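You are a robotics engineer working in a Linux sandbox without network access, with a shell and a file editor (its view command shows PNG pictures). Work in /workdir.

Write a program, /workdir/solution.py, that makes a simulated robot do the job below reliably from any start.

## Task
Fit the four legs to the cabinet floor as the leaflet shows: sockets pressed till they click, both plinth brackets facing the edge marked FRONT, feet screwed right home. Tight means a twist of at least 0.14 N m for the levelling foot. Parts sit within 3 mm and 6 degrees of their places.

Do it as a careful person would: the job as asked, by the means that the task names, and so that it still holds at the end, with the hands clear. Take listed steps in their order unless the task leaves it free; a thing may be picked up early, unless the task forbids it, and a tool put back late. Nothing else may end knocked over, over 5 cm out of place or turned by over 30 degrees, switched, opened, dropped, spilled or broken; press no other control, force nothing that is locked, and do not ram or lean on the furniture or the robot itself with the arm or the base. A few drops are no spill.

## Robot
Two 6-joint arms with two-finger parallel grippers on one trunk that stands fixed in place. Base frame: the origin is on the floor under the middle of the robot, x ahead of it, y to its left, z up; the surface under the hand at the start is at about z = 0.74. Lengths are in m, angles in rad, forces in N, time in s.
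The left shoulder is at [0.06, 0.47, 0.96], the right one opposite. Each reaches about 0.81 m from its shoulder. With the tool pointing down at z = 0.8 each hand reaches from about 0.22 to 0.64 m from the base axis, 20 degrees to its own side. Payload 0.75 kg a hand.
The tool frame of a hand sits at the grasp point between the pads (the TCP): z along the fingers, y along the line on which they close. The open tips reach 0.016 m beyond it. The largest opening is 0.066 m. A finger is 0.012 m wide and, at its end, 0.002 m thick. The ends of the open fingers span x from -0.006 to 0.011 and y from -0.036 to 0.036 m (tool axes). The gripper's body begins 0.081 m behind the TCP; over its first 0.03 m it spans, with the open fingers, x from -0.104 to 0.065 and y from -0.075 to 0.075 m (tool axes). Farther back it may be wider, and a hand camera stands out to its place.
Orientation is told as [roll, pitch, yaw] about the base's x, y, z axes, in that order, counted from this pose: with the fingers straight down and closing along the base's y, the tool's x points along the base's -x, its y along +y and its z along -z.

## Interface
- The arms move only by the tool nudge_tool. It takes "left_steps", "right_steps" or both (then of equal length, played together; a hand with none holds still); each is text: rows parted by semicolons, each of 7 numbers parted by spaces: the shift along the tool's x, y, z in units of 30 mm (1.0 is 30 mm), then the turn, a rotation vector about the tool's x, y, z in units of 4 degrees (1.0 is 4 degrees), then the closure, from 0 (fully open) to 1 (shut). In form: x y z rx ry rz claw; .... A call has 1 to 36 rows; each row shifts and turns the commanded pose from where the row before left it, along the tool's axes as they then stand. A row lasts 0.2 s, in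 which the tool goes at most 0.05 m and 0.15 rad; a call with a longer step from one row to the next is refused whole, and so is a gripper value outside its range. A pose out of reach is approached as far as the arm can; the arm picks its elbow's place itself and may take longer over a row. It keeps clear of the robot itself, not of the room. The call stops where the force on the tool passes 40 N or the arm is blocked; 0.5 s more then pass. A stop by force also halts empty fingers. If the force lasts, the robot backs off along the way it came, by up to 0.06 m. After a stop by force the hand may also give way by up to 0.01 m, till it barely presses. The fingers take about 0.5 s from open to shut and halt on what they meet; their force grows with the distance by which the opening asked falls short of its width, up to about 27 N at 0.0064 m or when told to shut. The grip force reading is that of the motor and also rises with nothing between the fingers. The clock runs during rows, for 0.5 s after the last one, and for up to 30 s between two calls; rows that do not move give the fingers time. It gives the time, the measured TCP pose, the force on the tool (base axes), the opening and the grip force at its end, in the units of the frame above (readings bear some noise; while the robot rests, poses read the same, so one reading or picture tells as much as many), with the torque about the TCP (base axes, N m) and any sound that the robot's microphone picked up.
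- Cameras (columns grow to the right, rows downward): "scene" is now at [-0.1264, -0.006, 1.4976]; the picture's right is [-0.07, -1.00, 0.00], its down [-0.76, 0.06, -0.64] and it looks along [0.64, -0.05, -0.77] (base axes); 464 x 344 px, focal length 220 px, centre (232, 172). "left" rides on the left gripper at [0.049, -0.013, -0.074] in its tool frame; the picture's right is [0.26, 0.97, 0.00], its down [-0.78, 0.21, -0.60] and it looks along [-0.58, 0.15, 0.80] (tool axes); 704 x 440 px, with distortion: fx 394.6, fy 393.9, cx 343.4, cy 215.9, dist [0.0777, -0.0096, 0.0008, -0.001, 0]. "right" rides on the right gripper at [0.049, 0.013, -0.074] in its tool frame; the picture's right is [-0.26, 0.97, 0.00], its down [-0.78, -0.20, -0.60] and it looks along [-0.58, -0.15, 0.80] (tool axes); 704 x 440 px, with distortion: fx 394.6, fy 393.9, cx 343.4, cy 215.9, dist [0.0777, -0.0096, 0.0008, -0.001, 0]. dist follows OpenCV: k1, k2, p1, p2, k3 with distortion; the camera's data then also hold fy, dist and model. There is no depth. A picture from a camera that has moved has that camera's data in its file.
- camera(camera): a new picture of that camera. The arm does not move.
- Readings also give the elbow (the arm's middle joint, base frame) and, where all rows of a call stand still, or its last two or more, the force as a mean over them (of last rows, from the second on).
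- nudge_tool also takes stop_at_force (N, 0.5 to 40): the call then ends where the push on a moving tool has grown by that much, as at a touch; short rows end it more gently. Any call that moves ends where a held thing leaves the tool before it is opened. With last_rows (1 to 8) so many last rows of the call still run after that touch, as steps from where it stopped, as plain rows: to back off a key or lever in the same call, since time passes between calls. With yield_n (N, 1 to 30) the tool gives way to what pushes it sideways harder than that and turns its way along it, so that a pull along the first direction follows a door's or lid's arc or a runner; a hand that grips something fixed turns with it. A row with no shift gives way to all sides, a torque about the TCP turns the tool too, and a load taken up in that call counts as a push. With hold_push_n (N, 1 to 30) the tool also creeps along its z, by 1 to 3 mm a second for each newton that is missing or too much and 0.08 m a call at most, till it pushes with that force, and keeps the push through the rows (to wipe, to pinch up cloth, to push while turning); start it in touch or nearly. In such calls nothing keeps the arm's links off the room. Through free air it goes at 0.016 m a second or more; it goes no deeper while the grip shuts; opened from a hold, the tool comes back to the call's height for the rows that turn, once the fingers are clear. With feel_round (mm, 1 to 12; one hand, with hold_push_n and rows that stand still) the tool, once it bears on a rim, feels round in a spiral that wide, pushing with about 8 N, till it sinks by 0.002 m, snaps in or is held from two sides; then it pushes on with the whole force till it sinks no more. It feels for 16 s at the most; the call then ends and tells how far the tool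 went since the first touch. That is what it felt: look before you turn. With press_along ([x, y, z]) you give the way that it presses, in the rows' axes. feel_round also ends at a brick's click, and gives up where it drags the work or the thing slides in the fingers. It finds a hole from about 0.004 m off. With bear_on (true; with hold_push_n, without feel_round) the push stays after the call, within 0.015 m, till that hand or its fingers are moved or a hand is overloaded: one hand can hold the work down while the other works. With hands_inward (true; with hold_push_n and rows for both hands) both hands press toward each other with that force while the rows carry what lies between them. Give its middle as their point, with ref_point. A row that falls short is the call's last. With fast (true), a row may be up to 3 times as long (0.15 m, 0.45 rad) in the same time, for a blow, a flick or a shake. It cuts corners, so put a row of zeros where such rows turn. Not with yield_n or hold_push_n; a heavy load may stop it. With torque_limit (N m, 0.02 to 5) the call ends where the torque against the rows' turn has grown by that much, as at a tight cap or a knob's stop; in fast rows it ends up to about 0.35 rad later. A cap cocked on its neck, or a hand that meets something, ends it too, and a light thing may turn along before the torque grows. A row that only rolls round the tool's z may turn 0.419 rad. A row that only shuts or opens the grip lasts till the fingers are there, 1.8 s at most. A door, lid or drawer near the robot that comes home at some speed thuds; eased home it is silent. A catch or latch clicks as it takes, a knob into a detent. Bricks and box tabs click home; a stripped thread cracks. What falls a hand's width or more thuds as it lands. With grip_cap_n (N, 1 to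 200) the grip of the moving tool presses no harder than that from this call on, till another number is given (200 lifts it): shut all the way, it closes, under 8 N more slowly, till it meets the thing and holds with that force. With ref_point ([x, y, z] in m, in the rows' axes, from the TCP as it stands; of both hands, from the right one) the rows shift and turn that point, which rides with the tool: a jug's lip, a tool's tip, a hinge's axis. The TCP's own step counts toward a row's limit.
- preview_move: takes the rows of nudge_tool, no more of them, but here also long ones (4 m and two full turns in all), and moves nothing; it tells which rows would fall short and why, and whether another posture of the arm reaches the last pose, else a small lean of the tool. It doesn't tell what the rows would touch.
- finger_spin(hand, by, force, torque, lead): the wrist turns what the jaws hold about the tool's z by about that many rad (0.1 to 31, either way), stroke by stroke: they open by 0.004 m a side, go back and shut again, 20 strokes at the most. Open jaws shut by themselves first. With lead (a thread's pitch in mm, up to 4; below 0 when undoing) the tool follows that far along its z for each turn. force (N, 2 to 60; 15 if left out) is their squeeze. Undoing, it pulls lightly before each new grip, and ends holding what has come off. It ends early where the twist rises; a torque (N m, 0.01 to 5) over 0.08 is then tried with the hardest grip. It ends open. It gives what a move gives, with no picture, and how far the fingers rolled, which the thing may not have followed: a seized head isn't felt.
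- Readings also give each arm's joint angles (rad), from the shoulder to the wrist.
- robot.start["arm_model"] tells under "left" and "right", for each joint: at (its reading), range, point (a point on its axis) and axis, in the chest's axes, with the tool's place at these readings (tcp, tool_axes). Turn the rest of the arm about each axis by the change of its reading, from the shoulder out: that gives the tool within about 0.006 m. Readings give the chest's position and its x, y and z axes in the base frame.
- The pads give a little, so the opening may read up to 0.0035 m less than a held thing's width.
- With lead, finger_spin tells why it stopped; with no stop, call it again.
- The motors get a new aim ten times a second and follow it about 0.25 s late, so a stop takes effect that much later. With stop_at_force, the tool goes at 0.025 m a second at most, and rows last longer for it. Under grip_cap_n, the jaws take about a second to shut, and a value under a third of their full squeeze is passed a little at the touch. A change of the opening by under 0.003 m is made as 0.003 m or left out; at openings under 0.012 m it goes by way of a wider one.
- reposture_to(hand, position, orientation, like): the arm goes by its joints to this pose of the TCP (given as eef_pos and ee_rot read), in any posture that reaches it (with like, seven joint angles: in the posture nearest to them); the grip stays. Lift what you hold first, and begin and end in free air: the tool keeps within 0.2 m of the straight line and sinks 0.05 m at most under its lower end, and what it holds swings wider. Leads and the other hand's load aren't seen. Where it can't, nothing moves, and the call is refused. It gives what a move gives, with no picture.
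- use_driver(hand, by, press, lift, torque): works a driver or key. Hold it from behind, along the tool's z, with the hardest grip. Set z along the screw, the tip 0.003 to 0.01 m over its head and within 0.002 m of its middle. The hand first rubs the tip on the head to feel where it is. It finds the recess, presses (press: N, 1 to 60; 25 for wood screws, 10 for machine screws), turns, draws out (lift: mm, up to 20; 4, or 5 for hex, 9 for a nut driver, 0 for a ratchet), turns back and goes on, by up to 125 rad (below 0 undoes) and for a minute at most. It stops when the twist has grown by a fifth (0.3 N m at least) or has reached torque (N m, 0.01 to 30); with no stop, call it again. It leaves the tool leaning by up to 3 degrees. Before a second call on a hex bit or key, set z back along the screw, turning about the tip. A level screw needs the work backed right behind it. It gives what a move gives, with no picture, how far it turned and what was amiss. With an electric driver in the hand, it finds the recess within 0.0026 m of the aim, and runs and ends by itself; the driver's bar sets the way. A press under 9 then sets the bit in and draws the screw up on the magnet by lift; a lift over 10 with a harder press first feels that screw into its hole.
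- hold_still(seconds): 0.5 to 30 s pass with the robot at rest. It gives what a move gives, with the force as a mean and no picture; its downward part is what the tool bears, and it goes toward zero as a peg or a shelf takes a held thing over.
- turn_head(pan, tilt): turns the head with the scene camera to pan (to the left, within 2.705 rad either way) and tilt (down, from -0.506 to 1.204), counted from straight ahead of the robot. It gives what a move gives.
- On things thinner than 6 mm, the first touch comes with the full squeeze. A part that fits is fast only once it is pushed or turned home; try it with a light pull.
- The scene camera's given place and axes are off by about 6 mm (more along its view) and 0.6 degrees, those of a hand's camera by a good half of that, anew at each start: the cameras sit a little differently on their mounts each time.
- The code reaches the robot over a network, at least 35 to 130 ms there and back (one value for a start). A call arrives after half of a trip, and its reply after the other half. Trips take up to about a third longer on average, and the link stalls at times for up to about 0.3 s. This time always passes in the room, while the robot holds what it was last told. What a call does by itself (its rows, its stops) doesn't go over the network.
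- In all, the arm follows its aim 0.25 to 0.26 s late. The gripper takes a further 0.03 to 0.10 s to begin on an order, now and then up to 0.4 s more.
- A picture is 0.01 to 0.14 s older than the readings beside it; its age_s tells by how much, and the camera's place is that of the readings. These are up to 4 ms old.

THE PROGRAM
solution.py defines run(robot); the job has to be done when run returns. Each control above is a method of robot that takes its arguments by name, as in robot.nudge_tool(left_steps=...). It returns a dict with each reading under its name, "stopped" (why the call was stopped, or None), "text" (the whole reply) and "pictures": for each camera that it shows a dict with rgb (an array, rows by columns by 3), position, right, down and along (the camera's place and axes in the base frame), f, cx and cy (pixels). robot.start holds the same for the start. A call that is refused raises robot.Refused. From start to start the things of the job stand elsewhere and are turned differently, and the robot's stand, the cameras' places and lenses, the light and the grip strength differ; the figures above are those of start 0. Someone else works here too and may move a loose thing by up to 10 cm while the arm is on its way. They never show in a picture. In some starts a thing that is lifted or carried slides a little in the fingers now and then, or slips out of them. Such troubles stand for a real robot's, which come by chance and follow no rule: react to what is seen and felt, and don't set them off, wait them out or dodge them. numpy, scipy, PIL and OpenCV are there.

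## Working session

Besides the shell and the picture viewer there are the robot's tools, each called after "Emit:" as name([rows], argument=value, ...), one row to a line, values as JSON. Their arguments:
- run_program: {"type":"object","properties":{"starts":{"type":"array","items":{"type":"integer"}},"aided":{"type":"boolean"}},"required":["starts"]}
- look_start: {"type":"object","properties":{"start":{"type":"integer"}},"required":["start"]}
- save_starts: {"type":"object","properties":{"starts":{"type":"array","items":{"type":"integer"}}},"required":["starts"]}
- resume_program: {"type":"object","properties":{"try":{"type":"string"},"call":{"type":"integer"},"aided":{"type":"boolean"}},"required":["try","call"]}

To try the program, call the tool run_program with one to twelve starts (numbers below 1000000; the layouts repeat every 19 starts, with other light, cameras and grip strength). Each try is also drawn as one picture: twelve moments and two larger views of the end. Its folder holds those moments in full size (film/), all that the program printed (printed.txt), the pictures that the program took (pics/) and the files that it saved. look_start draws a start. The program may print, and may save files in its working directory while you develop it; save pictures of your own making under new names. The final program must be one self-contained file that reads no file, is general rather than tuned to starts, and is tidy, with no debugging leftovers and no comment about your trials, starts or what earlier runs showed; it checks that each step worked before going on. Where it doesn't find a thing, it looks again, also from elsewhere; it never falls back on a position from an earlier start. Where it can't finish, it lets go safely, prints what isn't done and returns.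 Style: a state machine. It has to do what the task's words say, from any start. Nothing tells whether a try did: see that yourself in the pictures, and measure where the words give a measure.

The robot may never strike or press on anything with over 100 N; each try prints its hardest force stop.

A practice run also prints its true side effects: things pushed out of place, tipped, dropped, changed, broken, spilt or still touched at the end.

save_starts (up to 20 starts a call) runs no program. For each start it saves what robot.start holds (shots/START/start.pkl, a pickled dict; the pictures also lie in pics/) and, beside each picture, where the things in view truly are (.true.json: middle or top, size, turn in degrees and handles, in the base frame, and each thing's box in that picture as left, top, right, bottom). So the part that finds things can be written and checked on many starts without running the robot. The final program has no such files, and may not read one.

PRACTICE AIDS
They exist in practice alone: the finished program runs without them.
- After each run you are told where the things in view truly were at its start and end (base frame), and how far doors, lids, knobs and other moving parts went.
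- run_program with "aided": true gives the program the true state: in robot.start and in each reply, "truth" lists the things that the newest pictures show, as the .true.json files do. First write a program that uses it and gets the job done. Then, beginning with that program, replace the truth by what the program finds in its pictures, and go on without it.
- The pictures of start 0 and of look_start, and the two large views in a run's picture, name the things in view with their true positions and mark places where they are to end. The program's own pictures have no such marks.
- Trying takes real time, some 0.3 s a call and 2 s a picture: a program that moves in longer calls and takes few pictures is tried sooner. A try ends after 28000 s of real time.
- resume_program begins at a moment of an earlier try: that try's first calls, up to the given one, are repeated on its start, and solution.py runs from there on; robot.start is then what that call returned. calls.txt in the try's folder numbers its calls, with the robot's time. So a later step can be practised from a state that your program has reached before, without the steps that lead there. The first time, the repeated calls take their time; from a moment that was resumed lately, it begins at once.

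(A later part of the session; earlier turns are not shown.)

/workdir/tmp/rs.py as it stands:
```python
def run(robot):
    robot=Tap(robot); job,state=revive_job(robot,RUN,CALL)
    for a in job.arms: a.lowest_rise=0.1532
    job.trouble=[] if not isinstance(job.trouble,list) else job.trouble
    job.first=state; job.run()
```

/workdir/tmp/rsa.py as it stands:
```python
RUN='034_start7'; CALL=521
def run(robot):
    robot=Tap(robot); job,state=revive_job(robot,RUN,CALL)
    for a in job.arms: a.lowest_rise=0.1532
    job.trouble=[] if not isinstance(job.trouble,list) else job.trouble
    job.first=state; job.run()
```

```bash
cd /workdir && cat src/50_kinds.py src/40_arm.py src/45_survey.py
```

```text
# ----------------------------------------------------------------------------
# The kinds of part, the ways to hold them and the ways they can rest
# ----------------------------------------------------------------------------

PAD = np.array([0.0033, 0, 0.008])
FINGERTIP = np.array([-0.0014, 0, 0.016])
THREAD_PITCH, THREAD_LENGTH = 0.003, 0.0117
ERECT = 25 * DEG
LEGS = [(-1, 1), (-1, -1), (1, 1), (1, -1)]
FRONT_LEGS = LEGS[:2]
ALL_ROUND = range(0, 360, 15)
WORKING_TILTS = (0, 8, 15, 22, 29, 36, 43, 50)
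REACHING_TILTS = WORKING_TILTS[4:]
RIGHTING_TILTS = range(57, 332, 7)


def finger_face(margin):
    """Points on the inner face of a finger that is widened by a margin, midway between the two."""
    return np.array([(x, 0, 0.016 + margin - 0.051 * share) for share in np.linspace(0, 1, 18)
                     for x in np.linspace(-0.0014 - margin - 0.0182 * share, 0.0083 + margin + 0.0104 * share, 11)])


def hold(spot, width, turns, tilts, cost=0.0):
    """Tool poses that grip a spot of a part, from each turn and with each tilt, with its width and their cost."""
    spot = (0, 0, spot) if np.isscalar(spot) else spot
    return [(tool_at(spot, turn * DEG, tilt * DEG) @ frame(-PAD), width, cost) for turn in turns for tilt in tilts]


class Kind:
    """seat is how high the part's frame stands over the floor once it is put in, lead how far it
    slides to get there, and pushes are the forces that are tried on it in turn; the tool may be
    tilted by fit_tilt for that. A lean is a turn about the part's x and y, in degrees: stances
    gives each lean at which it can be let go, with the lean that it then tips into."""

    def __init__(self, name, shape, legs, symmetry, seat, lead, pushes, fit_tilt, holds, stances,
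                 yaw_doubt=0, racked=None, thread=0.0):
        self.name, self.shape, self.legs, self.symmetry = name, shape, legs, symmetry
        self.seat, self.lead, self.pushes, self.racked = seat, lead, pushes, racked
        self.fit_tilt, self.yaw_doubt = fit_tilt * DEG, yaw_doubt * DEG
        self.thread, self.mouth, self.round = thread, lead + thread, symmetry > 2
        self.corners = np.vstack(shape.corners)
        self.bulk = Shape(shape.colour)
        self.bulk.hull(self.corners)
        self.centre = moved(holds[0][0], PAD)
        roomy = finger_face(0.0025)
        clean = [(grip, cost) for grip, width, cost in holds if self.width(grip, roomy) < width + 0.005]
        self.grips, self.awkward = map(np.array, zip(*clean))
        self.releases = np.array([self.standing(lean) for lean in stances])
        self.tipping = np.array([self.tip(lean, rest) for lean, rest in stances.items()])
        self.rests = [self.standing(lean) for lean, rest in stances.items() if lean == rest]

    def width(self, grip, face=finger_face(0.0)):
        """How far apart the fingers stay when they shut on the part."""
        return sum(1 - self.shape.entries(moved(grip, (0, w, 0)), moved(grip, face), length=2).min() for w in (1, -1))

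    def standing(self, lean):
        """The pose at which the part touches the level z = 0 with that lean."""
        pose = frame(rotation=exp_rot(np.radians((*lean, 0))))
        return raised(pose, -moved(pose, self.corners)[:, 2].min())

    def tip(self, lean, rest):
        """The step in its own frame by which the part tips over its lowest corner."""
        before, after = self.standing(lean), self.standing(rest)
        corner = self.corners[moved(before, self.corners)[:, 2].argmin()]
        return inverse(before) @ shifted(after, (moved(before, corner) - moved(after, corner)) * (1, 1, 0))

    def settled(self, pose):
        """Where the part comes to rest when it is let go at that pose."""
        return pose @ self.tipping[np.argmax(self.releases[:, 2, :3] @ pose[2, :3])]

    def misfit(self, grips):
        """What it costs to put the part in with these grips."""
        tilt = np.arccos(np.clip(-grips[..., 2, 2], -1, 1))
        firm = grips[..., 2, :] @ (*PAD, 1) < self.corners[:, 2].max() + 0.002
        return np.where(firm & (tilt < self.fit_tilt), 2 * (tilt / self.fit_tilt) ** 2, np.inf)


def stable(*leans):
    return {lean: lean for lean in ((0, 0),) + leans}


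SOCKET = Kind(
    "socket", socket_shape(), LEGS, symmetry=2, seat=0.0, lead=PEG_LENGTH, pushes=(12, 22, 30, 35, 45), fit_tilt=18,
    holds=(hold(0.021, 0.040, (0, 180), WORKING_TILTS)
           + hold(0.021, 0.040, (90, 270), WORKING_TILTS, 0.2)
           + hold(0.021, 0.040, (0, 90, 180, 270), RIGHTING_TILTS, 1)
           + hold(0.0025, 0.056, (0, 180), RIGHTING_TILTS, 1)),
    stances={**stable((107.5, 0), (0, 125.6), (0, 180)), (18, 0): (0, 0), (0, 14): (0, 0), (0, 28): (0, 0)},
    yaw_doubt=1.5)
TUBE = Kind(
    "tube", tube_shape(), LEGS, symmetry=4, seat=SOCKET_TOP, lead=TENON_LENGTH, pushes=(12, 22, 30), fit_tilt=18,
    holds=hold(0.040, 0.032, ALL_ROUND, WORKING_TILTS) + hold(0.040, 0.032, (0, 180), RIGHTING_TILTS, 1),
    stances=stable((0, 94.5)), yaw_doubt=7, racked=0.030)
BRACKET = Kind(
    "bracket", bracket_shape(), FRONT_LEGS, symmetry=1, seat=SOCKET_TOP + FLANGE_TOP, lead=TUBE_TOP - FLANGE_TOP,
    pushes=(3, 10), fit_tilt=26,
    holds=(hold(0.011, 0.042, (0, 180), WORKING_TILTS)
           + hold(0.011, 0.042, (-11, 11, 169, 191), WORKING_TILTS, 0.3)
           + hold(0.011, 0.042, (-22, 22, 158, 202), WORKING_TILTS, 1.5)
           + hold(0.011, 0.042, (0, 180), RIGHTING_TILTS, 1)
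           + hold((-0.030, 0, 0.011), 0.047, (0,), REACHING_TILTS)
           + hold((-0.030, 0, 0.011), 0.047, (-10, 10), REACHING_TILTS, 2)
           + hold((-0.009, -0.015, 0.011), 0.047, (90,), REACHING_TILTS)
           + hold((-0.009, -0.015, 0.011), 0.047, (80, 100), REACHING_TILTS, 2)
           + hold((-0.009, 0.015, 0.011), 0.047, (270,), REACHING_TILTS)
           + hold((-0.009, 0.015, 0.011), 0.047, (260, 280), REACHING_TILTS, 2)),
    stances={**stable((0, -90)), (0, -25): (0, 0)})
FOOT = Kind(
    "foot", foot_shape(), LEGS, symmetry=12, seat=SOCKET_TOP + TUBE_TOP + THREAD_LENGTH,
    lead=STEM_LENGTH - THREAD_LENGTH, pushes=(2, 6), fit_tilt=26,
    holds=(hold(0.008, 0.052, ALL_ROUND, WORKING_TILTS)
           + hold(0.006, 0.052, (0, 180), RIGHTING_TILTS, 1)
           + hold(-0.016, 0.019, (0, 180), RIGHTING_TILTS, 1)
           + hold(-0.016, 0.019, ALL_ROUND, (180,), 1)),
    stances={**stable((0, 60), (0, 180)), (0, 82): (0, 60)}, racked=0.034, thread=THREAD_LENGTH)
KINDS = [SOCKET, TUBE, BRACKET, FOOT]


def on_leg(leg, height, yaw=0.0):
    """A pose on a leg's axis, in the floor's frame."""
    return upright(leg[0] * LEG_X, leg[1] * LEG_Y, height, yaw)


class Part:
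    """A part on the bench. merit tells how well it was seen, and a stray one may lean on something.
    Once it is fitted it has a leg and a place in the floor's frame, and stands proud of that until it is fast."""

    def __init__(self, kind, pose, racked=False, stray=False, merit=0.0):
        self.kind, self.pose, self.racked, self.stray, self.merit = kind, pose, racked, stray, merit
        self.leg = self.place = None
        self.proud, self.fast = 0.0, False

    @property
    def middle(self):
        return moved(self.pose, self.kind.centre)

    @property
    def erect(self):
        return lean_of(self.pose) < ERECT
# ----------------------------------------------------------------------------
# One arm: its true pose, and moves that allow for its sag and friction
# ----------------------------------------------------------------------------

JOINTS = [0, 1, 3, 4, 5, 6]
FULL_OPENING, FULL_SQUEEZE = 0.066, 200
SAG = np.array([0, -21, -6, 0, 0, 0]) / 1e3
PLAY = np.array([3.6, 13, 2, 0.3, 0.3, 2]) / 1e3
STIFFNESS = np.array([65, 215, 215, 31, 60, 20])
# Joint offsets, tool twist, give of four joints under gravity, and the shoulder's twist.
ERROR_SIGMA = np.r_[np.array([1.5, 1, 1, 3.5, 2.5, 3]) * DEG, spread(0.7, 1.5, 0.2, 0.2),
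                    [0.02, 0.03, 0.03, 0.04], spread(1.5, 1.5, 0.3, 0.3)]
STILL = np.zeros(6)


def screws(axes, pivots, point):
    """Columns of the shift and turn at a point for unit turns about the axes."""
    return np.vstack([np.cross(axes, point - pivots).T, axes.T])


def split(pose, other):
    """The way between two poses as rows that the robot accepts."""
    way = gap(pose, other)
    count = int(max(np.linalg.norm(way[:3]) / 0.049, np.linalg.norm(way[3:]) / 0.147)) + 1
    stops = [blend(pose, other, k / count) for k in range(count + 1)]
    return [gap(a, b) for a, b in zip(stops, stops[1:])]


class Arm:
    """Poses are those of the true tool. goal holds the joint angles that the last row was to
    reach, aim what the motors were told for that, slack the part of it that friction takes, and
    load the part that makes the tool push."""

    def __init__(self, robot, side):
        self.robot, self.side = robot, side
        self.sign = 1 if side == "left" else -1
        model, chest = robot.start["arm_model"][side], np.array(robot.start["chest position"])
        self.zero = np.array(model["at"])[JOINTS]
        self.limits = np.array(model["range"])[JOINTS].T
        self.pivots = np.array(model["point"])[JOINTS] + chest
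        self.axes = unit(np.array(model["axis"])[JOINTS])
        self.tip = frame(model["tcp"] + chest, nearest_rotation(np.array(model["tool_axes"]).T))
        self.shoulder = self.pivots[1]
        self.span = np.linalg.norm(np.diff(self.pivots[[1, 2, 4]], axis=0), axis=1).sum()
        self.lowest_rise = np.arcsin(unit(self.pivots[2] - self.shoulder)[2]) - (self.limits[1, 1] - self.zero[1])
        self.hand_length = np.linalg.norm(self.tip[:3, 3] - self.pivots[4])
        self.lens = Picture(robot.start["pictures"][side])
        self.drawn_mount = self.mount = inverse(self.tip) @ self.lens.pose
        self.errors = np.zeros(len(ERROR_SIGMA))
        self.slack = self.load = STILL
        self.claw = 0.0
        self.clicks = 0
        self.read(robot.start)
        self.goal = self.angles
        self.anchor()

    # Kinematics

    def chain(self, angles):
        """The tool's pose as it is read, and each joint's pivot and axis, at these angles."""
        pose, pivots, axes = np.eye(4), np.empty((6, 3)), np.empty((6, 3))
        for j in range(6):
            pivots[j], axes[j] = moved(pose, self.pivots[j]), pose[:3, :3] @ self.axes[j]
            turn = exp_rot(self.axes[j] * (angles[j] - self.zero[j]))
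            pose = pose @ frame(self.pivots[j] - turn @ self.pivots[j], turn)
        return pose @ self.tip, pivots, axes

    def levers(self, angles):
        """How gravity bears on the second to fifth joint."""
        pose, pivots, axes = self.chain(angles)
        arms = np.array([(pivots[2] + pivots[4]) / 2, pivots[4], pose[:3, 3], pose[:3, 3]]) - pivots[1:5]
        return arms[:, 0] * axes[1:5, 1] - arms[:, 1] * axes[1:5, 0]

    def true_chain(self, angles):
        offsets = self.errors[:6] + np.r_[0, self.levers(angles) * self.errors[12:16], 0]
        pose, pivots, axes = self.chain(angles + offsets)
        stand = nudged(frame(self.shoulder), self.errors[16:]) @ frame(-self.shoulder)
        return stand @ nudged(pose, self.errors[6:12]), moved(stand, pivots), axes @ stand[:3, :3].T

    def error_slopes(self, angles):
        """The tool's pose, and how it shifts and turns in the base's axes with each error."""
        pose, pivots, axes = self.true_chain(angles)
        joints = screws(axes, pivots, pose[:3, 3])
        stand = np.c_[np.eye(6)[:, :3], screws(np.eye(3), self.shoulder, pose[:3, 3])]
        return pose, np.c_[joints, np.kron(np.eye(2), pose[:3, :3]), joints[:, 1:5] * self.levers(angles), stand]

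    def solve(self, target, angles, chain):
        """The joint angles near the given ones that bring the chain closest to the target."""
        for _ in range(40):
            pose, pivots, axes = chain(angles)
            miss = np.r_[target[:3, 3] - pose[:3, 3], log_rot(target[:3, :3] @ pose[:3, :3].T)]
            if np.abs(miss).max() < 2e-5:
                break
            slopes = screws(axes, pivots, pose[:3, 3])
            step = np.linalg.solve(slopes.T @ slopes + 2e-5 * np.eye(6), slopes.T @ miss)
            angles = np.clip(angles + step * min(1, 0.3 / np.abs(step).max()), *self.limits)
        return angles

    def wrist(self, poses):
        """The way from the shoulder to the wrist with the tool at these poses."""
        return poses[..., :3, 3] - self.hand_length * poses[..., :3, 2] - self.shoulder

    def posture(self, pose):
        """The joint angles for a pose, with the wrist wound up the least."""
        wrist = self.wrist(pose)
        plain = np.r_[self.axes[0, 2] * np.arctan2(wrist[1], wrist[0]), self.zero[1:3], 0, self.zero[4], 0]
        angles = self.solve(pose, plain, self.true_chain)
        if abs(angles[5]) < self.limits[1, 5]:
            return angles
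        return self.solve(pose, angles * (1, 1, 1, 1, 1, -1), self.true_chain)

    def within_reach(self, pose, share=0.98):
        """The pose, drawn in toward the shoulder if it needs more than that share of the arm's span."""
        wrist = self.wrist(pose)
        excess = np.hypot(*wrist[:2]) - np.sqrt((share * self.span) ** 2 - wrist[2] ** 2)
        return shifted(pose, -max(excess, 0) * unit(wrist * (1, 1, 0)))

    @property
    def pose(self):
        return self.true_chain(self.angles)[0]

    # Moves

    def read(self, reply):
        side = self.side
        turn = Rotation.from_euler("xyz", reply[side + "_ee_rot"]).as_matrix() @ TOOL_DOWN
        angles = np.array(reply[side + "_joint angles"])[JOINTS]
        self.angles = self.solve(frame(reply[side + "_eef_pos"], turn), angles, self.chain)
        self.opening = reply[side + "_opening"]
        self.force = np.array(reply[side + "_wrist_force"])
        self.listen(reply)
        if "commanded pose" in reply["text"]:
            self.slack, self.load, self.goal, self.aim = -SAG, STILL, self.angles, self.angles
        return reply

    def listen(self, reply):
        sounds = " ".join(line for line in reply["text"].splitlines() if line.startswith("heard"))
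        self.clicks += "snap" in sounds or "click" in sounds

    def anchor(self, share=1.0):
        """Takes a share of the last miss to be lasting, so that the next rows make up for it."""
        self.goal = self.goal + share * (self.angles - self.goal)
        self.aim = self.goal + SAG + self.slack + self.load

    def rows_to(self, target, push=0.0):
        """The rows that carry the motors' aim on to the target, and beyond it for a downward push."""
        goal = self.solve(target, self.goal, self.true_chain)
        self.slack = np.clip(self.slack + 2.3 * (goal - self.goal), -PLAY, PLAY)
        pose, pivots, axes = self.chain(goal)
        self.load = -push * screws(axes, pivots, pose[:3, 3])[2] / STIFFNESS
        aim = goal + SAG + self.slack + self.load
        rows = split(self.chain(self.aim)[0], self.chain(aim)[0])
        self.goal, self.aim = goal, aim
        return rows

    def steps(self, rows):
        values = [(*row[:3] / 0.03, *row[3:] / (4 * DEG), self.claw) for row in rows]
        return {self.side + "_steps": "; ".join(" ".join("%.5f" % value for value in row) for row in values)}

    def send(self, rows, **options):
        """Plays the rows and tells whether they ran to their end."""
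        for first in range(0, len(rows), 36):
            if self.read(self.robot.nudge_tool(**self.steps(rows[first:first + 36]), **options))["stopped"]:
                return False
        return True

    def follow(self, *targets, speed=0.2, **options):
        """Goes on from the last goal through the targets in straight lines."""
        pose, rows = self.true_chain(self.goal)[0], []
        for target in targets:
            way = gap(pose, target)
            count = int(max(np.linalg.norm(way[:3]) / (0.2 * speed), np.linalg.norm(way[3:]) / 0.13)) + 1
            for k in range(count):
                rows += self.rows_to(blend(pose, target, (k + 1) / count))
            pose = target
        return self.send(rows + [STILL], **options)

    def move(self, *targets, **options):
        """Goes through the targets from where the free tool truly is, which makes up for earlier misses."""
        self.anchor()
        return self.follow(*targets, **options)

    def press(self, *targets, push=0.0):
        """Goes through the targets, bearing down with about that force."""
        first, *others = [self.rows_to(target, push) for target in targets]
        return self.send([row / 2 for row in first for _ in range(2)] + sum(others, []) + [STILL])

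    def line_up(self, target, point, heights, within):
        """Comes down toward the target by the given heights, till a point of the tool stands right above it."""
        for step, height in enumerate(heights):
            self.anchor(0.75 if step else 1.0)
            self.follow(raised(target, height))
            miss = moved(self.pose, point) - moved(raised(target, height), point)
            askew = np.linalg.norm(gap(self.pose, target)[3:])
            log("line_up", step, np.round(miss * 1e3, 1), round(askew / DEG, 2))  #dbg
            if height == heights[-1] and np.linalg.norm(miss * (1, 1, 0.4)) < within and askew < within * 800 * DEG:
                break

    def roll(self, angle, **options):
        """Turns the tool about its own axis, by its last joint alone."""
        count = int(abs(angle) / 0.415) + 1
        return self.send([np.r_[0, 0, 0, 0, 0, angle / count]] * count + [STILL], **options)

    def centre_on(self, target):
        """Rolls the open hand round to a pose on its own axis, and makes up for its drift."""
        self.roll((self.posture(target) - self.angles)[5] * np.sign(self.axes[5] @ self.tip[:3, 2]))
        self.line_up(target, np.zeros(3), (0, 0, 0, 0), 0.002)

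    def grip(self, opening, squeeze=FULL_SQUEEZE):
        self.claw = float(np.clip(1 - opening / FULL_OPENING, 0, 1))
        self.send([STILL] * 2, grip_cap_n=squeeze)

    # The hand's camera

    def look(self):
        reply = self.robot.camera(camera=self.side)
        self.listen(reply)
        picture = Picture(reply["pictures"][self.side])
        self.angles = self.solve(picture.pose @ inverse(self.drawn_mount), self.angles, self.chain)
        return self.sited(picture, self.pose)

    def sited(self, picture, pose):
        """The picture as one that is taken with the tool at that pose."""
        picture.pose = pose @ self.mount
        picture.screens = [(finger_shape(self.opening), inverse(self.mount), 0.0007)]
        return picture

    def find_mount(self):
        """Learns where the camera sits on the hand from the fingers' edges. In the brightest
        of all its pictures so far, nothing else is dark."""
        self.lens.rgb = np.maximum(self.lens.rgb, self.look().rgb)
        drawn, fingers, doubt = inverse(self.drawn_mount), finger_shape(self.opening), doubt_of(spread(3.5, 7, 0.2, 0.2))
        outlines = self.lens.showing(np.maximum(self.lens.rgb, 0.5 * np.percentile(self.lens.rgb, 80)))
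        fit = locate(outlines, fingers, drawn, doubt, count=12000)
        fit = refine(self.lens.showing(self.lens.rgb), fingers, fit.pose, doubt, drawn, reaches=(3, 2))
        log("mount", self.side, round(fit.match, 2), f6(gap(self.drawn_mount, inverse(fit.pose))))  #dbg
        if fit.match > 0.85:
            self.mount = inverse(fit.pose)
        return fit.match > 0.85


def move_together(paths):
    """Takes each arm through its own list of poses, all in step and in short rows."""
    rows = {}
    for arm, path in paths.items():
        arm.anchor()
        rows[arm] = [np.sum(arm.rows_to(pose), 0) for pose in path] + [STILL]
    for first in range(0, len(rows[arm]), 36):
        steps = {key: text for arm in paths for key, text in arm.steps(rows[arm][first:first + 36]).items()}
        reply = arm.robot.nudge_tool(**steps)
        for arm in paths:
            arm.read(reply)
        if reply["stopped"]:
            break
# ----------------------------------------------------------------------------
# Calibration of both arms on the cabinet floor, whose place is tracked with them
# ----------------------------------------------------------------------------

class Survey:
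    """Least squares over the sightings of the floor. The unknowns are the errors of
    both arms, then the floor's x, y, z and yaw."""

    def __init__(self, arms, floor):
        self.arms = arms
        self.state = np.r_[np.zeros(2 * len(ERROR_SIGMA)), floor[:3, 3], yaw_of(floor)]
        self.covariance = np.diag(np.r_[ERROR_SIGMA, ERROR_SIGMA, 0, 0, 0.01, 0] ** 2)
        self.loosen(15, 3)

    @property
    def floor(self):
        return upright(*self.state[-4:])

    def loosen(self, shift, turn, expected=None):
        """Allows for the floor having moved by about so many mm and degrees, from the expected pose if one is given."""
        if expected is not None:
            self.state[[-4, -3, -1]] = *expected[:2, 3], yaw_of(expected)
        self.covariance[[-4, -3, -1], [-4, -3, -1]] += np.square([shift / 1e3, shift / 1e3, turn * DEG])
        self.prior, self.stiffness, self.sightings = self.state.copy(), np.linalg.inv(self.covariance), []

    def slopes(self, arm, angles):
        """The floor's expected pose in the camera's frame, and its twist for each unknown."""
        tool, rates = arm.error_slopes(angles)
        floor, own = self.floor, self.arms.index(arm) * len(ERROR_SIGMA) + np.arange(len(ERROR_SIGMA))
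        table = np.zeros((6, len(self.state)))
        table[:3, own] = -rates[:3] - np.cross(rates[3:].T, floor[:3, 3] - tool[:3, 3]).T
        table[3:, own] = -rates[3:]
        table[[0, 1, 2, 5], [-4, -3, -2, -1]] = 1
        return inverse(tool @ arm.mount) @ floor, np.kron(np.eye(2), floor[:3, :3].T) @ table

    def sight(self, arm, picture):
        """Looks for the floor in the arm's newest picture and learns from it."""
        pose, table = self.slopes(arm, arm.angles)
        doubt = table @ self.covariance @ table.T
        unsure = np.trace(doubt[:3, :3]) > 1e-4
        fit = locate(picture, FLOOR, pose, 2 * doubt + doubt_of(spread(1, 1, 0.3, 0.3)), 8000 if unsure else 500)
        log("sight", arm.side, round(fit.match, 2), int(fit.support), f6(gap(inverse(pose) @ inverse(arm.mount), inverse(fit.pose) @ inverse(arm.mount))))  #dbg
        shot(picture, "floor", [(FLOOR, fit.pose)])  #dbg
        if fit.match < (0.6 if unsure else 0.75) or fit.support < 35:
            return False
        at_tool = transport(inverse(fit.pose) @ inverse(arm.mount))
        noise = at_tool @ np.diag(spread(0.5, 0.5, 0.12, 0.12) ** 2) @ at_tool.T
        weight = np.linalg.inv(np.linalg.inv(fit.information + np.eye(6)) + noise)
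        self.sightings.append((arm, arm.angles, fit.pose, weight))
        for robust in (False, False, True):
            self.update(robust)
        picture.pose = arm.pose @ arm.mount
        return True

    def update(self, robust):
        normal, pull = self.stiffness.copy(), self.stiffness @ (self.prior - self.state)
        for arm, angles, seen, weight in self.sightings:
            pose, table = self.slopes(arm, angles)
            miss = gap(pose, seen)
            trust = 1 / (1 + miss @ weight @ miss / 15) if robust else 1.0
            normal += trust * table.T @ weight @ table
            pull += trust * table.T @ weight @ miss
        self.covariance = np.linalg.inv(normal)
        self.state = self.state + self.covariance @ pull
        self.arms[0].errors, self.arms[1].errors = self.state[:-4].reshape(2, -1)
```

```bash
cd /workdir && cat dev/debug.py build.py rs.sh; ls tmp | head -80; ls runs | tail -20
```

```text
# development-only helpers, prepended to dev builds
import time, pickle, os, traceback
np.set_printoptions(precision=4,suppress=True,linewidth=200)
_LOG=[None]; _N=[0]; _SHOTS=[True]
def f6(t): return np.round(np.asarray(t)*np.r_[[1e3]*3,[1/DEG]*3],1).tolist()
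def xyz(p): return [round(p[0,3],4),round(p[1,3],4),round(p[2,3],4),round(yaw_of(p)/DEG,1),round(lean_of(p)/DEG,1)]
def log(*a):
    if _LOG[0] is not None:
        _LOG[0].write(' '.join(str(x) for x in a).replace('np.float64','')+'\n'); _LOG[0].flush()
def shot(pic,tag,items):
    if _LOG[0] is None or not _SHOTS[0]: return
    im=(255*(pic.rgb/255.)**0.6).astype(np.uint8)
    for shape,pose in items:
        o=Outline(pic,shape,pose)
        for p,s in zip(o.pixels,o.sides): cv2.circle(im,(int(p[0]*16),int(p[1]*16)),12,(255,0,0) if s else (0,255,255),-1,cv2.LINE_AA,4)
    k=0
    while os.path.exists('v%03d_%s%s.jpg'%(_N[0],tag,k or '')): k+=1
    cv2.imwrite('v%03d_%s%s.jpg'%(_N[0],tag,k or ''),im[::-1,::-1,::-1] if pic.size[0]>500 else im[...,::-1])
def keep(tag,obj):
    if _LOG[0] is not None: pickle.dump(obj,open('k%03d_%s.pkl'%(_N[0],tag),'wb'))
def plain(pic): return dict(rgb=pic.rgb.astype(np.uint8),focal=pic.focal,centre=pic.centre,dist=pic.dist,pose=pic.pose)
class Tap:
    def __init__(s,robot):
        s.r=robot; s.start=robot.start; s.Refused=robot.Refused; s.truth=robot.start.get('truth'); s.t0=time.time()
        _LOG[0]=open('log.txt','w'); cv2.setNumThreads(1)
        with open('raw.pkl','wb') as f: pickle.dump(('start',{},{**{x:v for x,v in s.start.items() if x not in('pictures','truth')},'pictures':{h:{**p,'rgb':p['rgb'][:2,:2]} for h,p in (s.start.get('pictures') or {}).items()}}),f)
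    def __getattr__(s,name):
        def call(**k):
            t=time.time(); r=getattr(s.r,name)(**k); _N[0]+=1
            if r.get('truth'): s.truth=r['truth']
            with open('raw.pkl','ab') as f: pickle.dump((name,k,{x:v for x,v in r.items() if x not in('pictures','truth')}),f)
            extra=[l for l in r['text'].split('\n') if not any(l.startswith(x) for x in ('left_','right_','time_s','chest','head pan','truth','stops so far')) and 'joints allow' not in l]
            a=' '.join('%s=%s'%(x,v if not x.endswith('steps') else len(v.split(';'))) for x,v in k.items())
            h='left' if 'left_steps' in k or k.get('hand')=='left' else 'right'
            if name=='camera': log('#%d'%_N[0],'cam',a,[l for l in extra if l.startswith('heard')] or '')
            else: log('#%d'%_N[0],'t=%s/%d/%d'%(r.get('time_s'),time.time()-s.t0,time.process_time()),name[:6],a,*[r.get(h+x) for x in('_eef_pos','_wrist_force','_opening')],' '.join(extra)[:300])
            return r
        return call

import io
def _named(): return {**{k.name:k for k in KINDS},'FLOOR':FLOOR,'LEAFLET':LEAFLET,'POCKET':POCKET,**{'c'+c.__name__:c for c in (Job,Arm,Bench,Survey,Part,Picture)}}
def snapshot(job):
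    names={id(v):k for k,v in _named().items()}; cls=(Job,Arm,Bench,Survey,Part,Picture); seen={}
    def enc(o):
        if id(o) in names and not isinstance(o,(int,float,str)): return ('@',names[id(o)])
        if isinstance(o,cls):
            if id(o) in seen: return ('&',seen[id(o)])
            seen[id(o)]=n=len(seen); return ('#',n,'c'+type(o).__name__,{k:enc(v) for k,v in o.__dict__.items() if k not in('rgb','channels','screens','first')})
        if isinstance(o,list): return ('[',[enc(v) for v in o])
        if isinstance(o,tuple): return ('(',[enc(v) for v in o])
        return ('=',o)
    return enc(job)
def restore(data):
    names=_named(); seen={}
    def dec(e):
        if e[0]=='@': return names[e[1]]
        if e[0]=='&': return seen[e[1]]
        if e[0]=='#':
            o=seen[e[1]]=object.__new__(names[e[2]])
            for k,v in e[3].items(): setattr(o,k,dec(v))
            return o
        if e[0]=='[': return [dec(v) for v in e[1]]
        if e[0]=='(': return tuple(dec(v) for v in e[1])
        return e[1]
    return dec(data)
def revive_job(robot,run,call):
    state,data=pickle.load(open('/workdir/runs/%s/k%03d_job.pkl'%(run,call),'rb')); job=restore(data); job.robot=robot; _N[0]=call
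    for arm in job.arms: arm.robot=robot
    return job,getattr(job,state)
def advance(job,state,until):
    for a in job.arms: a.load=STILL
    while state and state.__name__!=until:
        log('== STATE',state.__name__)
        try: state=state()
        except Dropped: state=job.recover
    return state

def checkpoint(job,state):
    log("== STATE", state.__name__, job.part and job.part.kind.name, job.arm and job.arm.side, job.leg)
    if getattr(job.robot, "truth", None): log("truth", [(t["name"][-6:], *t["centre"], t["yaw"] + 90, t["tilt"]) for t in job.robot.truth if job.part and job.part.kind.name in t["name"]])
    robot, job.robot = job.robot, None
    for arm in job.arms: arm.robot = None
    if state.__name__ in ("choose", "recover"): keep("job", (state.__name__, snapshot(job)))
    job.robot = robot
    for arm in job.arms: arm.robot = robot
_CHAOS=[None]
def chaos(job,arm,path):
    return _CHAOS[0](job,arm,path) if _CHAOS[0] and job.holding else path
"""build.py [dev|final] [extra file]"""
import sys, glob
mode=sys.argv[1]; parts=[]
for f in sorted(glob.glob('/workdir/src/[0-9]*.py')):
    lines=open(f).read().rstrip('\n').split('\n')
    if mode=='final': lines=[l for l in lines if not l.rstrip().endswith('#dbg')]
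    parts.append('\n'.join(lines))
    if mode=='dev' and f.endswith('10_geometry.py'): parts.append(open('/workdir/dev/debug.py').read())
if len(sys.argv)>2: parts.append(open(sys.argv[2]).read())
text='\n\n\n'.join(parts)+'\n'
compile(text,'solution.py','exec'); open('/workdir/solution.py','w').write(text); print(mode,len(text.split('\n')),'lines')
rs () 
{ 
    ( echo "RUN='$1'; CALL=$2";
    cat tmp/rs.py ) > tmp/rsa.py;
    python3 build.py dev tmp/rsa.py
}
a.py
all.png
b.py
br.py
c.py
cal.py
caldata.pkl
e1.py
e2.py
e3.py
e4.py
e4a.py
e5.py
e5a.py
f.py
f2.py
f3.py
fingerfit.pkl
ft.py
g1.py
h1.py
h2.py
held_tubes.pkl
id1.py
id2.py
id3.py
id4.py
id5.py
id6.py
j.py
j1.py
lay.py
m.png
m1.py
m2.png
m2.py
p1.py
p2.py
q.py
rs.py
rsa.py
s.py
s0.png
s2.py
scan.py
src_037
src_old
sv.pkl
t.py
t1.py
t2.py
t3.py
t4.py
t6.py
t7.py
t8.py
t9.py
tv.pkl
034_start12
034_start7
035_start7
036_start7
037_start25
037_start26
037_start27
037_start28
037_start29
037_start30
037_start31
037_start32
037_start33
037_start34
037_start35
037_start36
038_start27
038_start29
038_start38
038_start53
```

```bash
cd /workdir && cat src/20_shapes.py src/22_models.py; cat tmp/rs.py; cat lg.py
```

```text
# ----------------------------------------------------------------------------
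# Edge models of the parts
# ----------------------------------------------------------------------------

class Shape:
    """Sampled edges of a thing, and the convex solids that can hide them.

    An edge's side is +1 where the thing's own colour lies to the left of it, seen
    from above; otherwise the side is worked out from the silhouette."""

    def __init__(self, colour):
        self.colour = colour
        self.points, self.tangents, self.sides = [], [], []
        self.solids, self.corners, self.barrels = [], [], []

    def edge(self, points, tangents, side=0):
        self.points.append(points)
        self.tangents.append(np.broadcast_to(unit(tangents), points.shape))
        self.sides.append(np.full(len(points), side))

    def line(self, a, b, count, side=0):
        a, b = np.array(a, float), np.array(b, float)
        self.edge(a + np.outer((np.arange(count) + 0.5) / count, b - a), b - a, side)

    def arc(self, radius, z, count, centre=(0, 0), span=(0, 2 * np.pi), side=0):
        a = span[0] + (span[1] - span[0]) * (np.arange(count) + 0.5) / count
        self.edge(np.c_[centre[0] + radius * np.cos(a), centre[1] + radius * np.sin(a), np.full(count, z)],
                  np.c_[-np.sin(a), np.cos(a), np.zeros(count)], side)

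    def rectangle(self, xs, ys, z, counts, side=0):
        corners = [(xs[0], ys[0], z), (xs[1], ys[0], z), (xs[1], ys[1], z), (xs[0], ys[1], z)]
        for i in range(4):
            self.line(corners[i], corners[(i + 1) % 4], counts[i % 2], side)

    def hull(self, corners):
        planes = np.unique(ConvexHull(corners).equations.round(7), axis=0)
        self.solids.append(planes)
        self.corners.append(np.array(corners))

    def prism(self, polygon, zs):
        self.hull([(x, y, z) for x, y in polygon for z in zs])

    def box(self, xs, ys, zs, counts, solid=True):
        if solid:
            self.prism([(x, y) for x in xs for y in ys], zs)
        for z in zs:
            self.rectangle(xs, ys, z, counts)
        for x in xs:
            for y in ys:
                self.line((x, y, zs[0]), (x, y, zs[1]), counts[2])

    def cylinder(self, radius, zs, counts, centre=(0, 0), rims=(0, 1), solid=True):
        if solid:
            self.prism(ring_points(radius, np.arange(32) * np.pi / 16) + centre, zs)
        for i in rims:
            self.arc(radius, zs[i], counts[0], centre)
        self.barrels.append((np.array(centre, float), radius, zs, counts[1]))

    def samples(self, eye):
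        """All edge samples, with the outlines of the cylinders as seen from the eye."""
        extra = Shape(self.colour)
        for centre, radius, zs, count in self.barrels:
            offset = eye[:2] - centre
            half = np.arccos(min(radius / np.linalg.norm(offset), 1.0))
            for a in np.arctan2(offset[1], offset[0]) + np.array([half, -half]):
                x, y = centre + radius * np.array([np.cos(a), np.sin(a)])
                extra.line((x, y, zs[0]), (x, y, zs[1]), count)
        return (np.vstack(self.points + extra.points), np.vstack(self.tangents + extra.tangents),
                np.concatenate(self.sides + extra.sides))

    def entries(self, eye, points, length=1.0, margin=0.0):
        """At what share of their way the lines from the eye to the points enter the shape; endless if they miss it."""
        shares, rays = np.full(len(points), np.inf), points - eye
        for planes in self.solids:
            depth = planes[:, :3] @ eye + planes[:, 3] - margin
            rate = rays @ planes[:, :3].T
            rate[np.abs(rate) < 1e-12] = 1e-12
            cross = -depth / rate
            enter = np.where(rate < 0, cross, 0.0).max(1, initial=0.0)
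            leave = np.where(rate > 0, cross, length).min(1, initial=length)
            shares = np.where(enter < leave, np.minimum(shares, enter), shares)
        return shares

    def blocks(self, eye, points, length=1.0, margin=0.0):
        """Whether the sight lines from the eye to the points pass through the shape."""
        return self.entries(eye, points, length, margin) < np.inf
# Every part's frame has its origin on the leg's axis, in the face that it rests on when fitted.
# The floor's frame lies in the middle of its top, with x pointing away from the FRONT edge.
FLOOR_HALF = (0.140, 0.182)
FLOOR_THICK = 0.018
LABEL_X, LABEL_HALF = (-0.134, -0.0895), 0.0597
LEG_X, LEG_Y = 0.085, 0.135
PEG_X, PEG_Y, PEG_LENGTH = 0.026, 0.016, 0.011
SOCKET_TOP = 0.030
TENON_LENGTH, FLANGE_TOP, TUBE_TOP = 0.024, 0.010, 0.0616
STEM_LENGTH, DISC_TOP = 0.0277, 0.014
BRACKET_TOP = 0.015
RACK_TOP = 0.028
CORNERS = [(1, 1), (1, -1), (-1, 1), (-1, -1)]


def ring_points(radius, angles):
    return np.c_[radius * np.cos(angles), radius * np.sin(angles)]


def floor_shape():
    shape = Shape("white")
    shape.rectangle((-FLOOR_HALF[0], FLOOR_HALF[0]), (-FLOOR_HALF[1], FLOOR_HALF[1]), 0, (70, 90), 1)
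    shape.rectangle(LABEL_X, (-LABEL_HALF, LABEL_HALF), 0, (12, 30), -1)
    for a, b in CORNERS:
        for c, d in CORNERS:
            shape.arc(0.0047, 0, 12, (a * LEG_X + c * PEG_X, b * LEG_Y + d * PEG_Y), side=-1)
    shape.corners.append(np.array([(a * FLOOR_HALF[0], b * FLOOR_HALF[1], 0) for a, b in CORNERS]))
    return shape


def leaflet_shape():
    """The card that leans back on the table; its frame lies in the middle of its lower edge."""
    shape = Shape("white")
    half, rise = np.array([0, 0.212, 0]), 0.304 * np.array([np.sin(33 * DEG), 0, np.cos(33 * DEG)])
    outline = [half, -half, rise - half, rise + half]
    for i in range(4):
        shape.line(outline[i], outline[(i + 1) % 4], 25, 1)
    for k in range(12):
        shape.hull([w * half + (k + step) / 12 * rise + (x, 0, 0) for w in (1, -1) for step in (0, 1) for x in (0, 0.002)])
    return shape


def pocket_shape():
    """The piece of the rack round one of its pockets."""
    shape = Shape("wood")
    shape.prism([(0.04 * a, 0.04 * b) for a, b in CORNERS], (0, RACK_TOP))
    return shape


def socket_shape():
    shape = Shape("black")
    boss, mouth, pocket, plate, chamfer = 0.0201, 0.014, 0.01243, 0.005, 0.0015
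    shape.box((-0.038, 0.038), (-0.028, 0.028), (0.0003, plate - 0.0003), (24, 18, 0))
    shape.box((-boss, boss), (-boss, boss), (plate, SOCKET_TOP), (16, 16, 8), solid=False)
    wall = [(boss, plate), (boss, SOCKET_TOP), (mouth, SOCKET_TOP), (pocket, SOCKET_TOP - chamfer), (pocket, plate)]
    for quarter in range(4):
        shape.hull(moved(upright(yaw=quarter * np.pi / 2), [(x, w * x, z) for x, z in wall for w in (1, -1)]))
    shape.prism([(a * boss, b * boss) for a, b in CORNERS], (plate, SOCKET_TOP - 2 * chamfer))
    shape.corners += [np.array([(a * PEG_X, b * PEG_Y, -PEG_LENGTH)]) for a, b in CORNERS]
    shape.rectangle((-mouth, mouth), (-mouth, mouth), SOCKET_TOP, (10, 10))
    shape.rectangle((-pocket, pocket), (-pocket, pocket), SOCKET_TOP - chamfer, (10, 10), 1)
    return shape


def tube_shape():
    shape = Shape("black")
    shape.box((-0.012, 0.012), (-0.012, 0.012), (0.001 - TENON_LENGTH, 0), (8, 8, 8))
    shape.cylinder(0.020, (0, FLANGE_TOP - 0.0005), (48, 3))
    shape.cylinder(0.016, (FLANGE_TOP, TUBE_TOP - 0.0007), (48, 24), solid=False)
    shape.prism(ring_points(0.016, np.arange(32) * np.pi / 16), (FLANGE_TOP, TUBE_TOP - 0.0018))
    for eighth in range(8):
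        angles = (eighth + np.linspace(0, 1, 5)) * np.pi / 4
        shape.hull([(x, y, TUBE_TOP - drop) for radius, drop in ((0.016, 0.0025), (0.016, 0.0007), (0.0153, 0))
                    for x, y in ring_points(radius, angles)])
    shape.arc(0.013, TUBE_TOP, 36)
    shape.arc(0.0114, TUBE_TOP - 0.00155, 48, side=1)
    return shape


def tenon_shape():
    """A tube's square end alone, and the flange that hides most of it."""
    shape = Shape("black")
    shape.box((-0.012, 0.012), (-0.012, 0.012), (0.001 - TENON_LENGTH, -0.001), (24, 24, 24))
    shape.prism(ring_points(0.0205, np.arange(32) * np.pi / 16), (-0.001, FLANGE_TOP))
    return shape


def foot_shape():
    shape = Shape("grey")
    shape.cylinder(0.026, (0.0015, DISC_TOP - 0.0015), (60, 4))
    shape.cylinder(0.0245, (0, DISC_TOP), (60, 0))
    shape.cylinder(0.0097, (0.001 - STEM_LENGTH, 0), (16, 10), rims=(0,))
    return shape


def bracket_shape():
    shape = Shape("orange")
    inner, outer, neck, gap_angle = 0.0165, 0.021, 0.0076, 46 * DEG
    back, face, half = -0.028, -0.0324, 0.0238
    neck_angle, heights = np.arcsin(neck / outer), (0, BRACKET_TOP)
    for z in heights:
        shape.arc(inner, z, 36, span=(gap_angle, 2 * np.pi - gap_angle))
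        shape.arc(outer, z, 18, span=(gap_angle, np.pi - neck_angle))
        shape.arc(outer, z, 18, span=(np.pi + neck_angle, 2 * np.pi - gap_angle))
        for y in (neck, -neck):
            shape.line((-outer, y, z), (back, y, z), 3)
    cuts = np.linspace(gap_angle, 2 * np.pi - gap_angle, 13)
    for a, b in zip(cuts, cuts[1:]):
        shape.prism(np.vstack([ring_points(outer, np.linspace(a, b, 4)), ring_points(inner + 0.0003, [a, b])]), heights)
    for radius in (inner, outer):
        for x, y in ring_points(radius, [gap_angle, -gap_angle]):
            shape.line((x, y, 0), (x, y, BRACKET_TOP), 5)
    shape.prism([(x, y) for x in (back, -inner - 0.001) for y in (-neck, neck)], heights)
    shape.box((face, back), (-half, half), heights, (1, 18, 5))
    return shape


def finger_shape(opening):
    """Both fingers in the tool's frame: their sharp outer edges, and their bulk as far back as the camera sees."""
    shape = Shape("black")
    for w in (1, -1):
        tip = np.array([(x, w * (opening / 2 + y), 0.016) for x in (-0.0014, 0.0083) for y in (0, 0.0021)])
        root = np.array([(x, w * (opening / 2 + y), -0.035) for x in (-0.0196, 0.0187) for y in (0.005, 0.0239)])
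        shape.hull(np.vstack([tip, tip + 1.6 * (root - tip)]))
        shape.line(tip[0], tip[2], 8)
        shape.line(tip[0], root[0], 30)
        shape.line(tip[3], root[3], 30)
    return shape


FLOOR, LEAFLET, POCKET, TENON = floor_shape(), leaflet_shape(), pocket_shape(), tenon_shape()
def run(robot):
    robot=Tap(robot); job,state=revive_job(robot,RUN,CALL)
    for a in job.arms: a.lowest_rise=0.1532
    job.trouble=[] if not isinstance(job.trouble,list) else job.trouble
    job.first=state; job.run()
"""lg.py run start [from_call [to_call]] [-a] [-g regex] : condensed log"""
import sys,re,glob
a=[x for x in sys.argv[1:]]; g=None
if '-g' in a: i=a.index('-g'); g=a[i+1]; del a[i:i+2]
full='-a' in a; tr='-t' in a; a=[x for x in a if x not in('-a','-t')]
d=glob.glob('/workdir/runs/%03d_start%s'%(int(a[0]),a[1]))[0]; lo=int(a[2]) if len(a)>2 else 0; hi=int(a[3]) if len(a)>3 else 99999
n=0; out=[]
for l in open(d+'/log.txt'):
    l=l.rstrip().replace('(','').replace(')','').replace(', ',' ').replace('-0.0 ','0 ').replace(' 0.0 ',' 0 ')
    if l.startswith('#'):
        n=int(l.split()[0][1:])
        if not full and not any(w in l for w in ('stopped','heard','short','finger_','commanded')) or ' cam ' in l: continue
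        l=re.sub(r't=([\d.]+)/\d+/\d+',r'\1s',l).replace('nudge_ ','').replace('_steps','')
    elif l.startswith('truth') and not tr: continue
    elif l.startswith('== STATE'): l='==%d %s'%(n,l[9:])
    if lo<=n<=hi and (g is None or re.search(g,l)): out.append((('%d '%n) if g and l[0] not in '#=' else '')+l[:330])
print('\n'.join(out))
```

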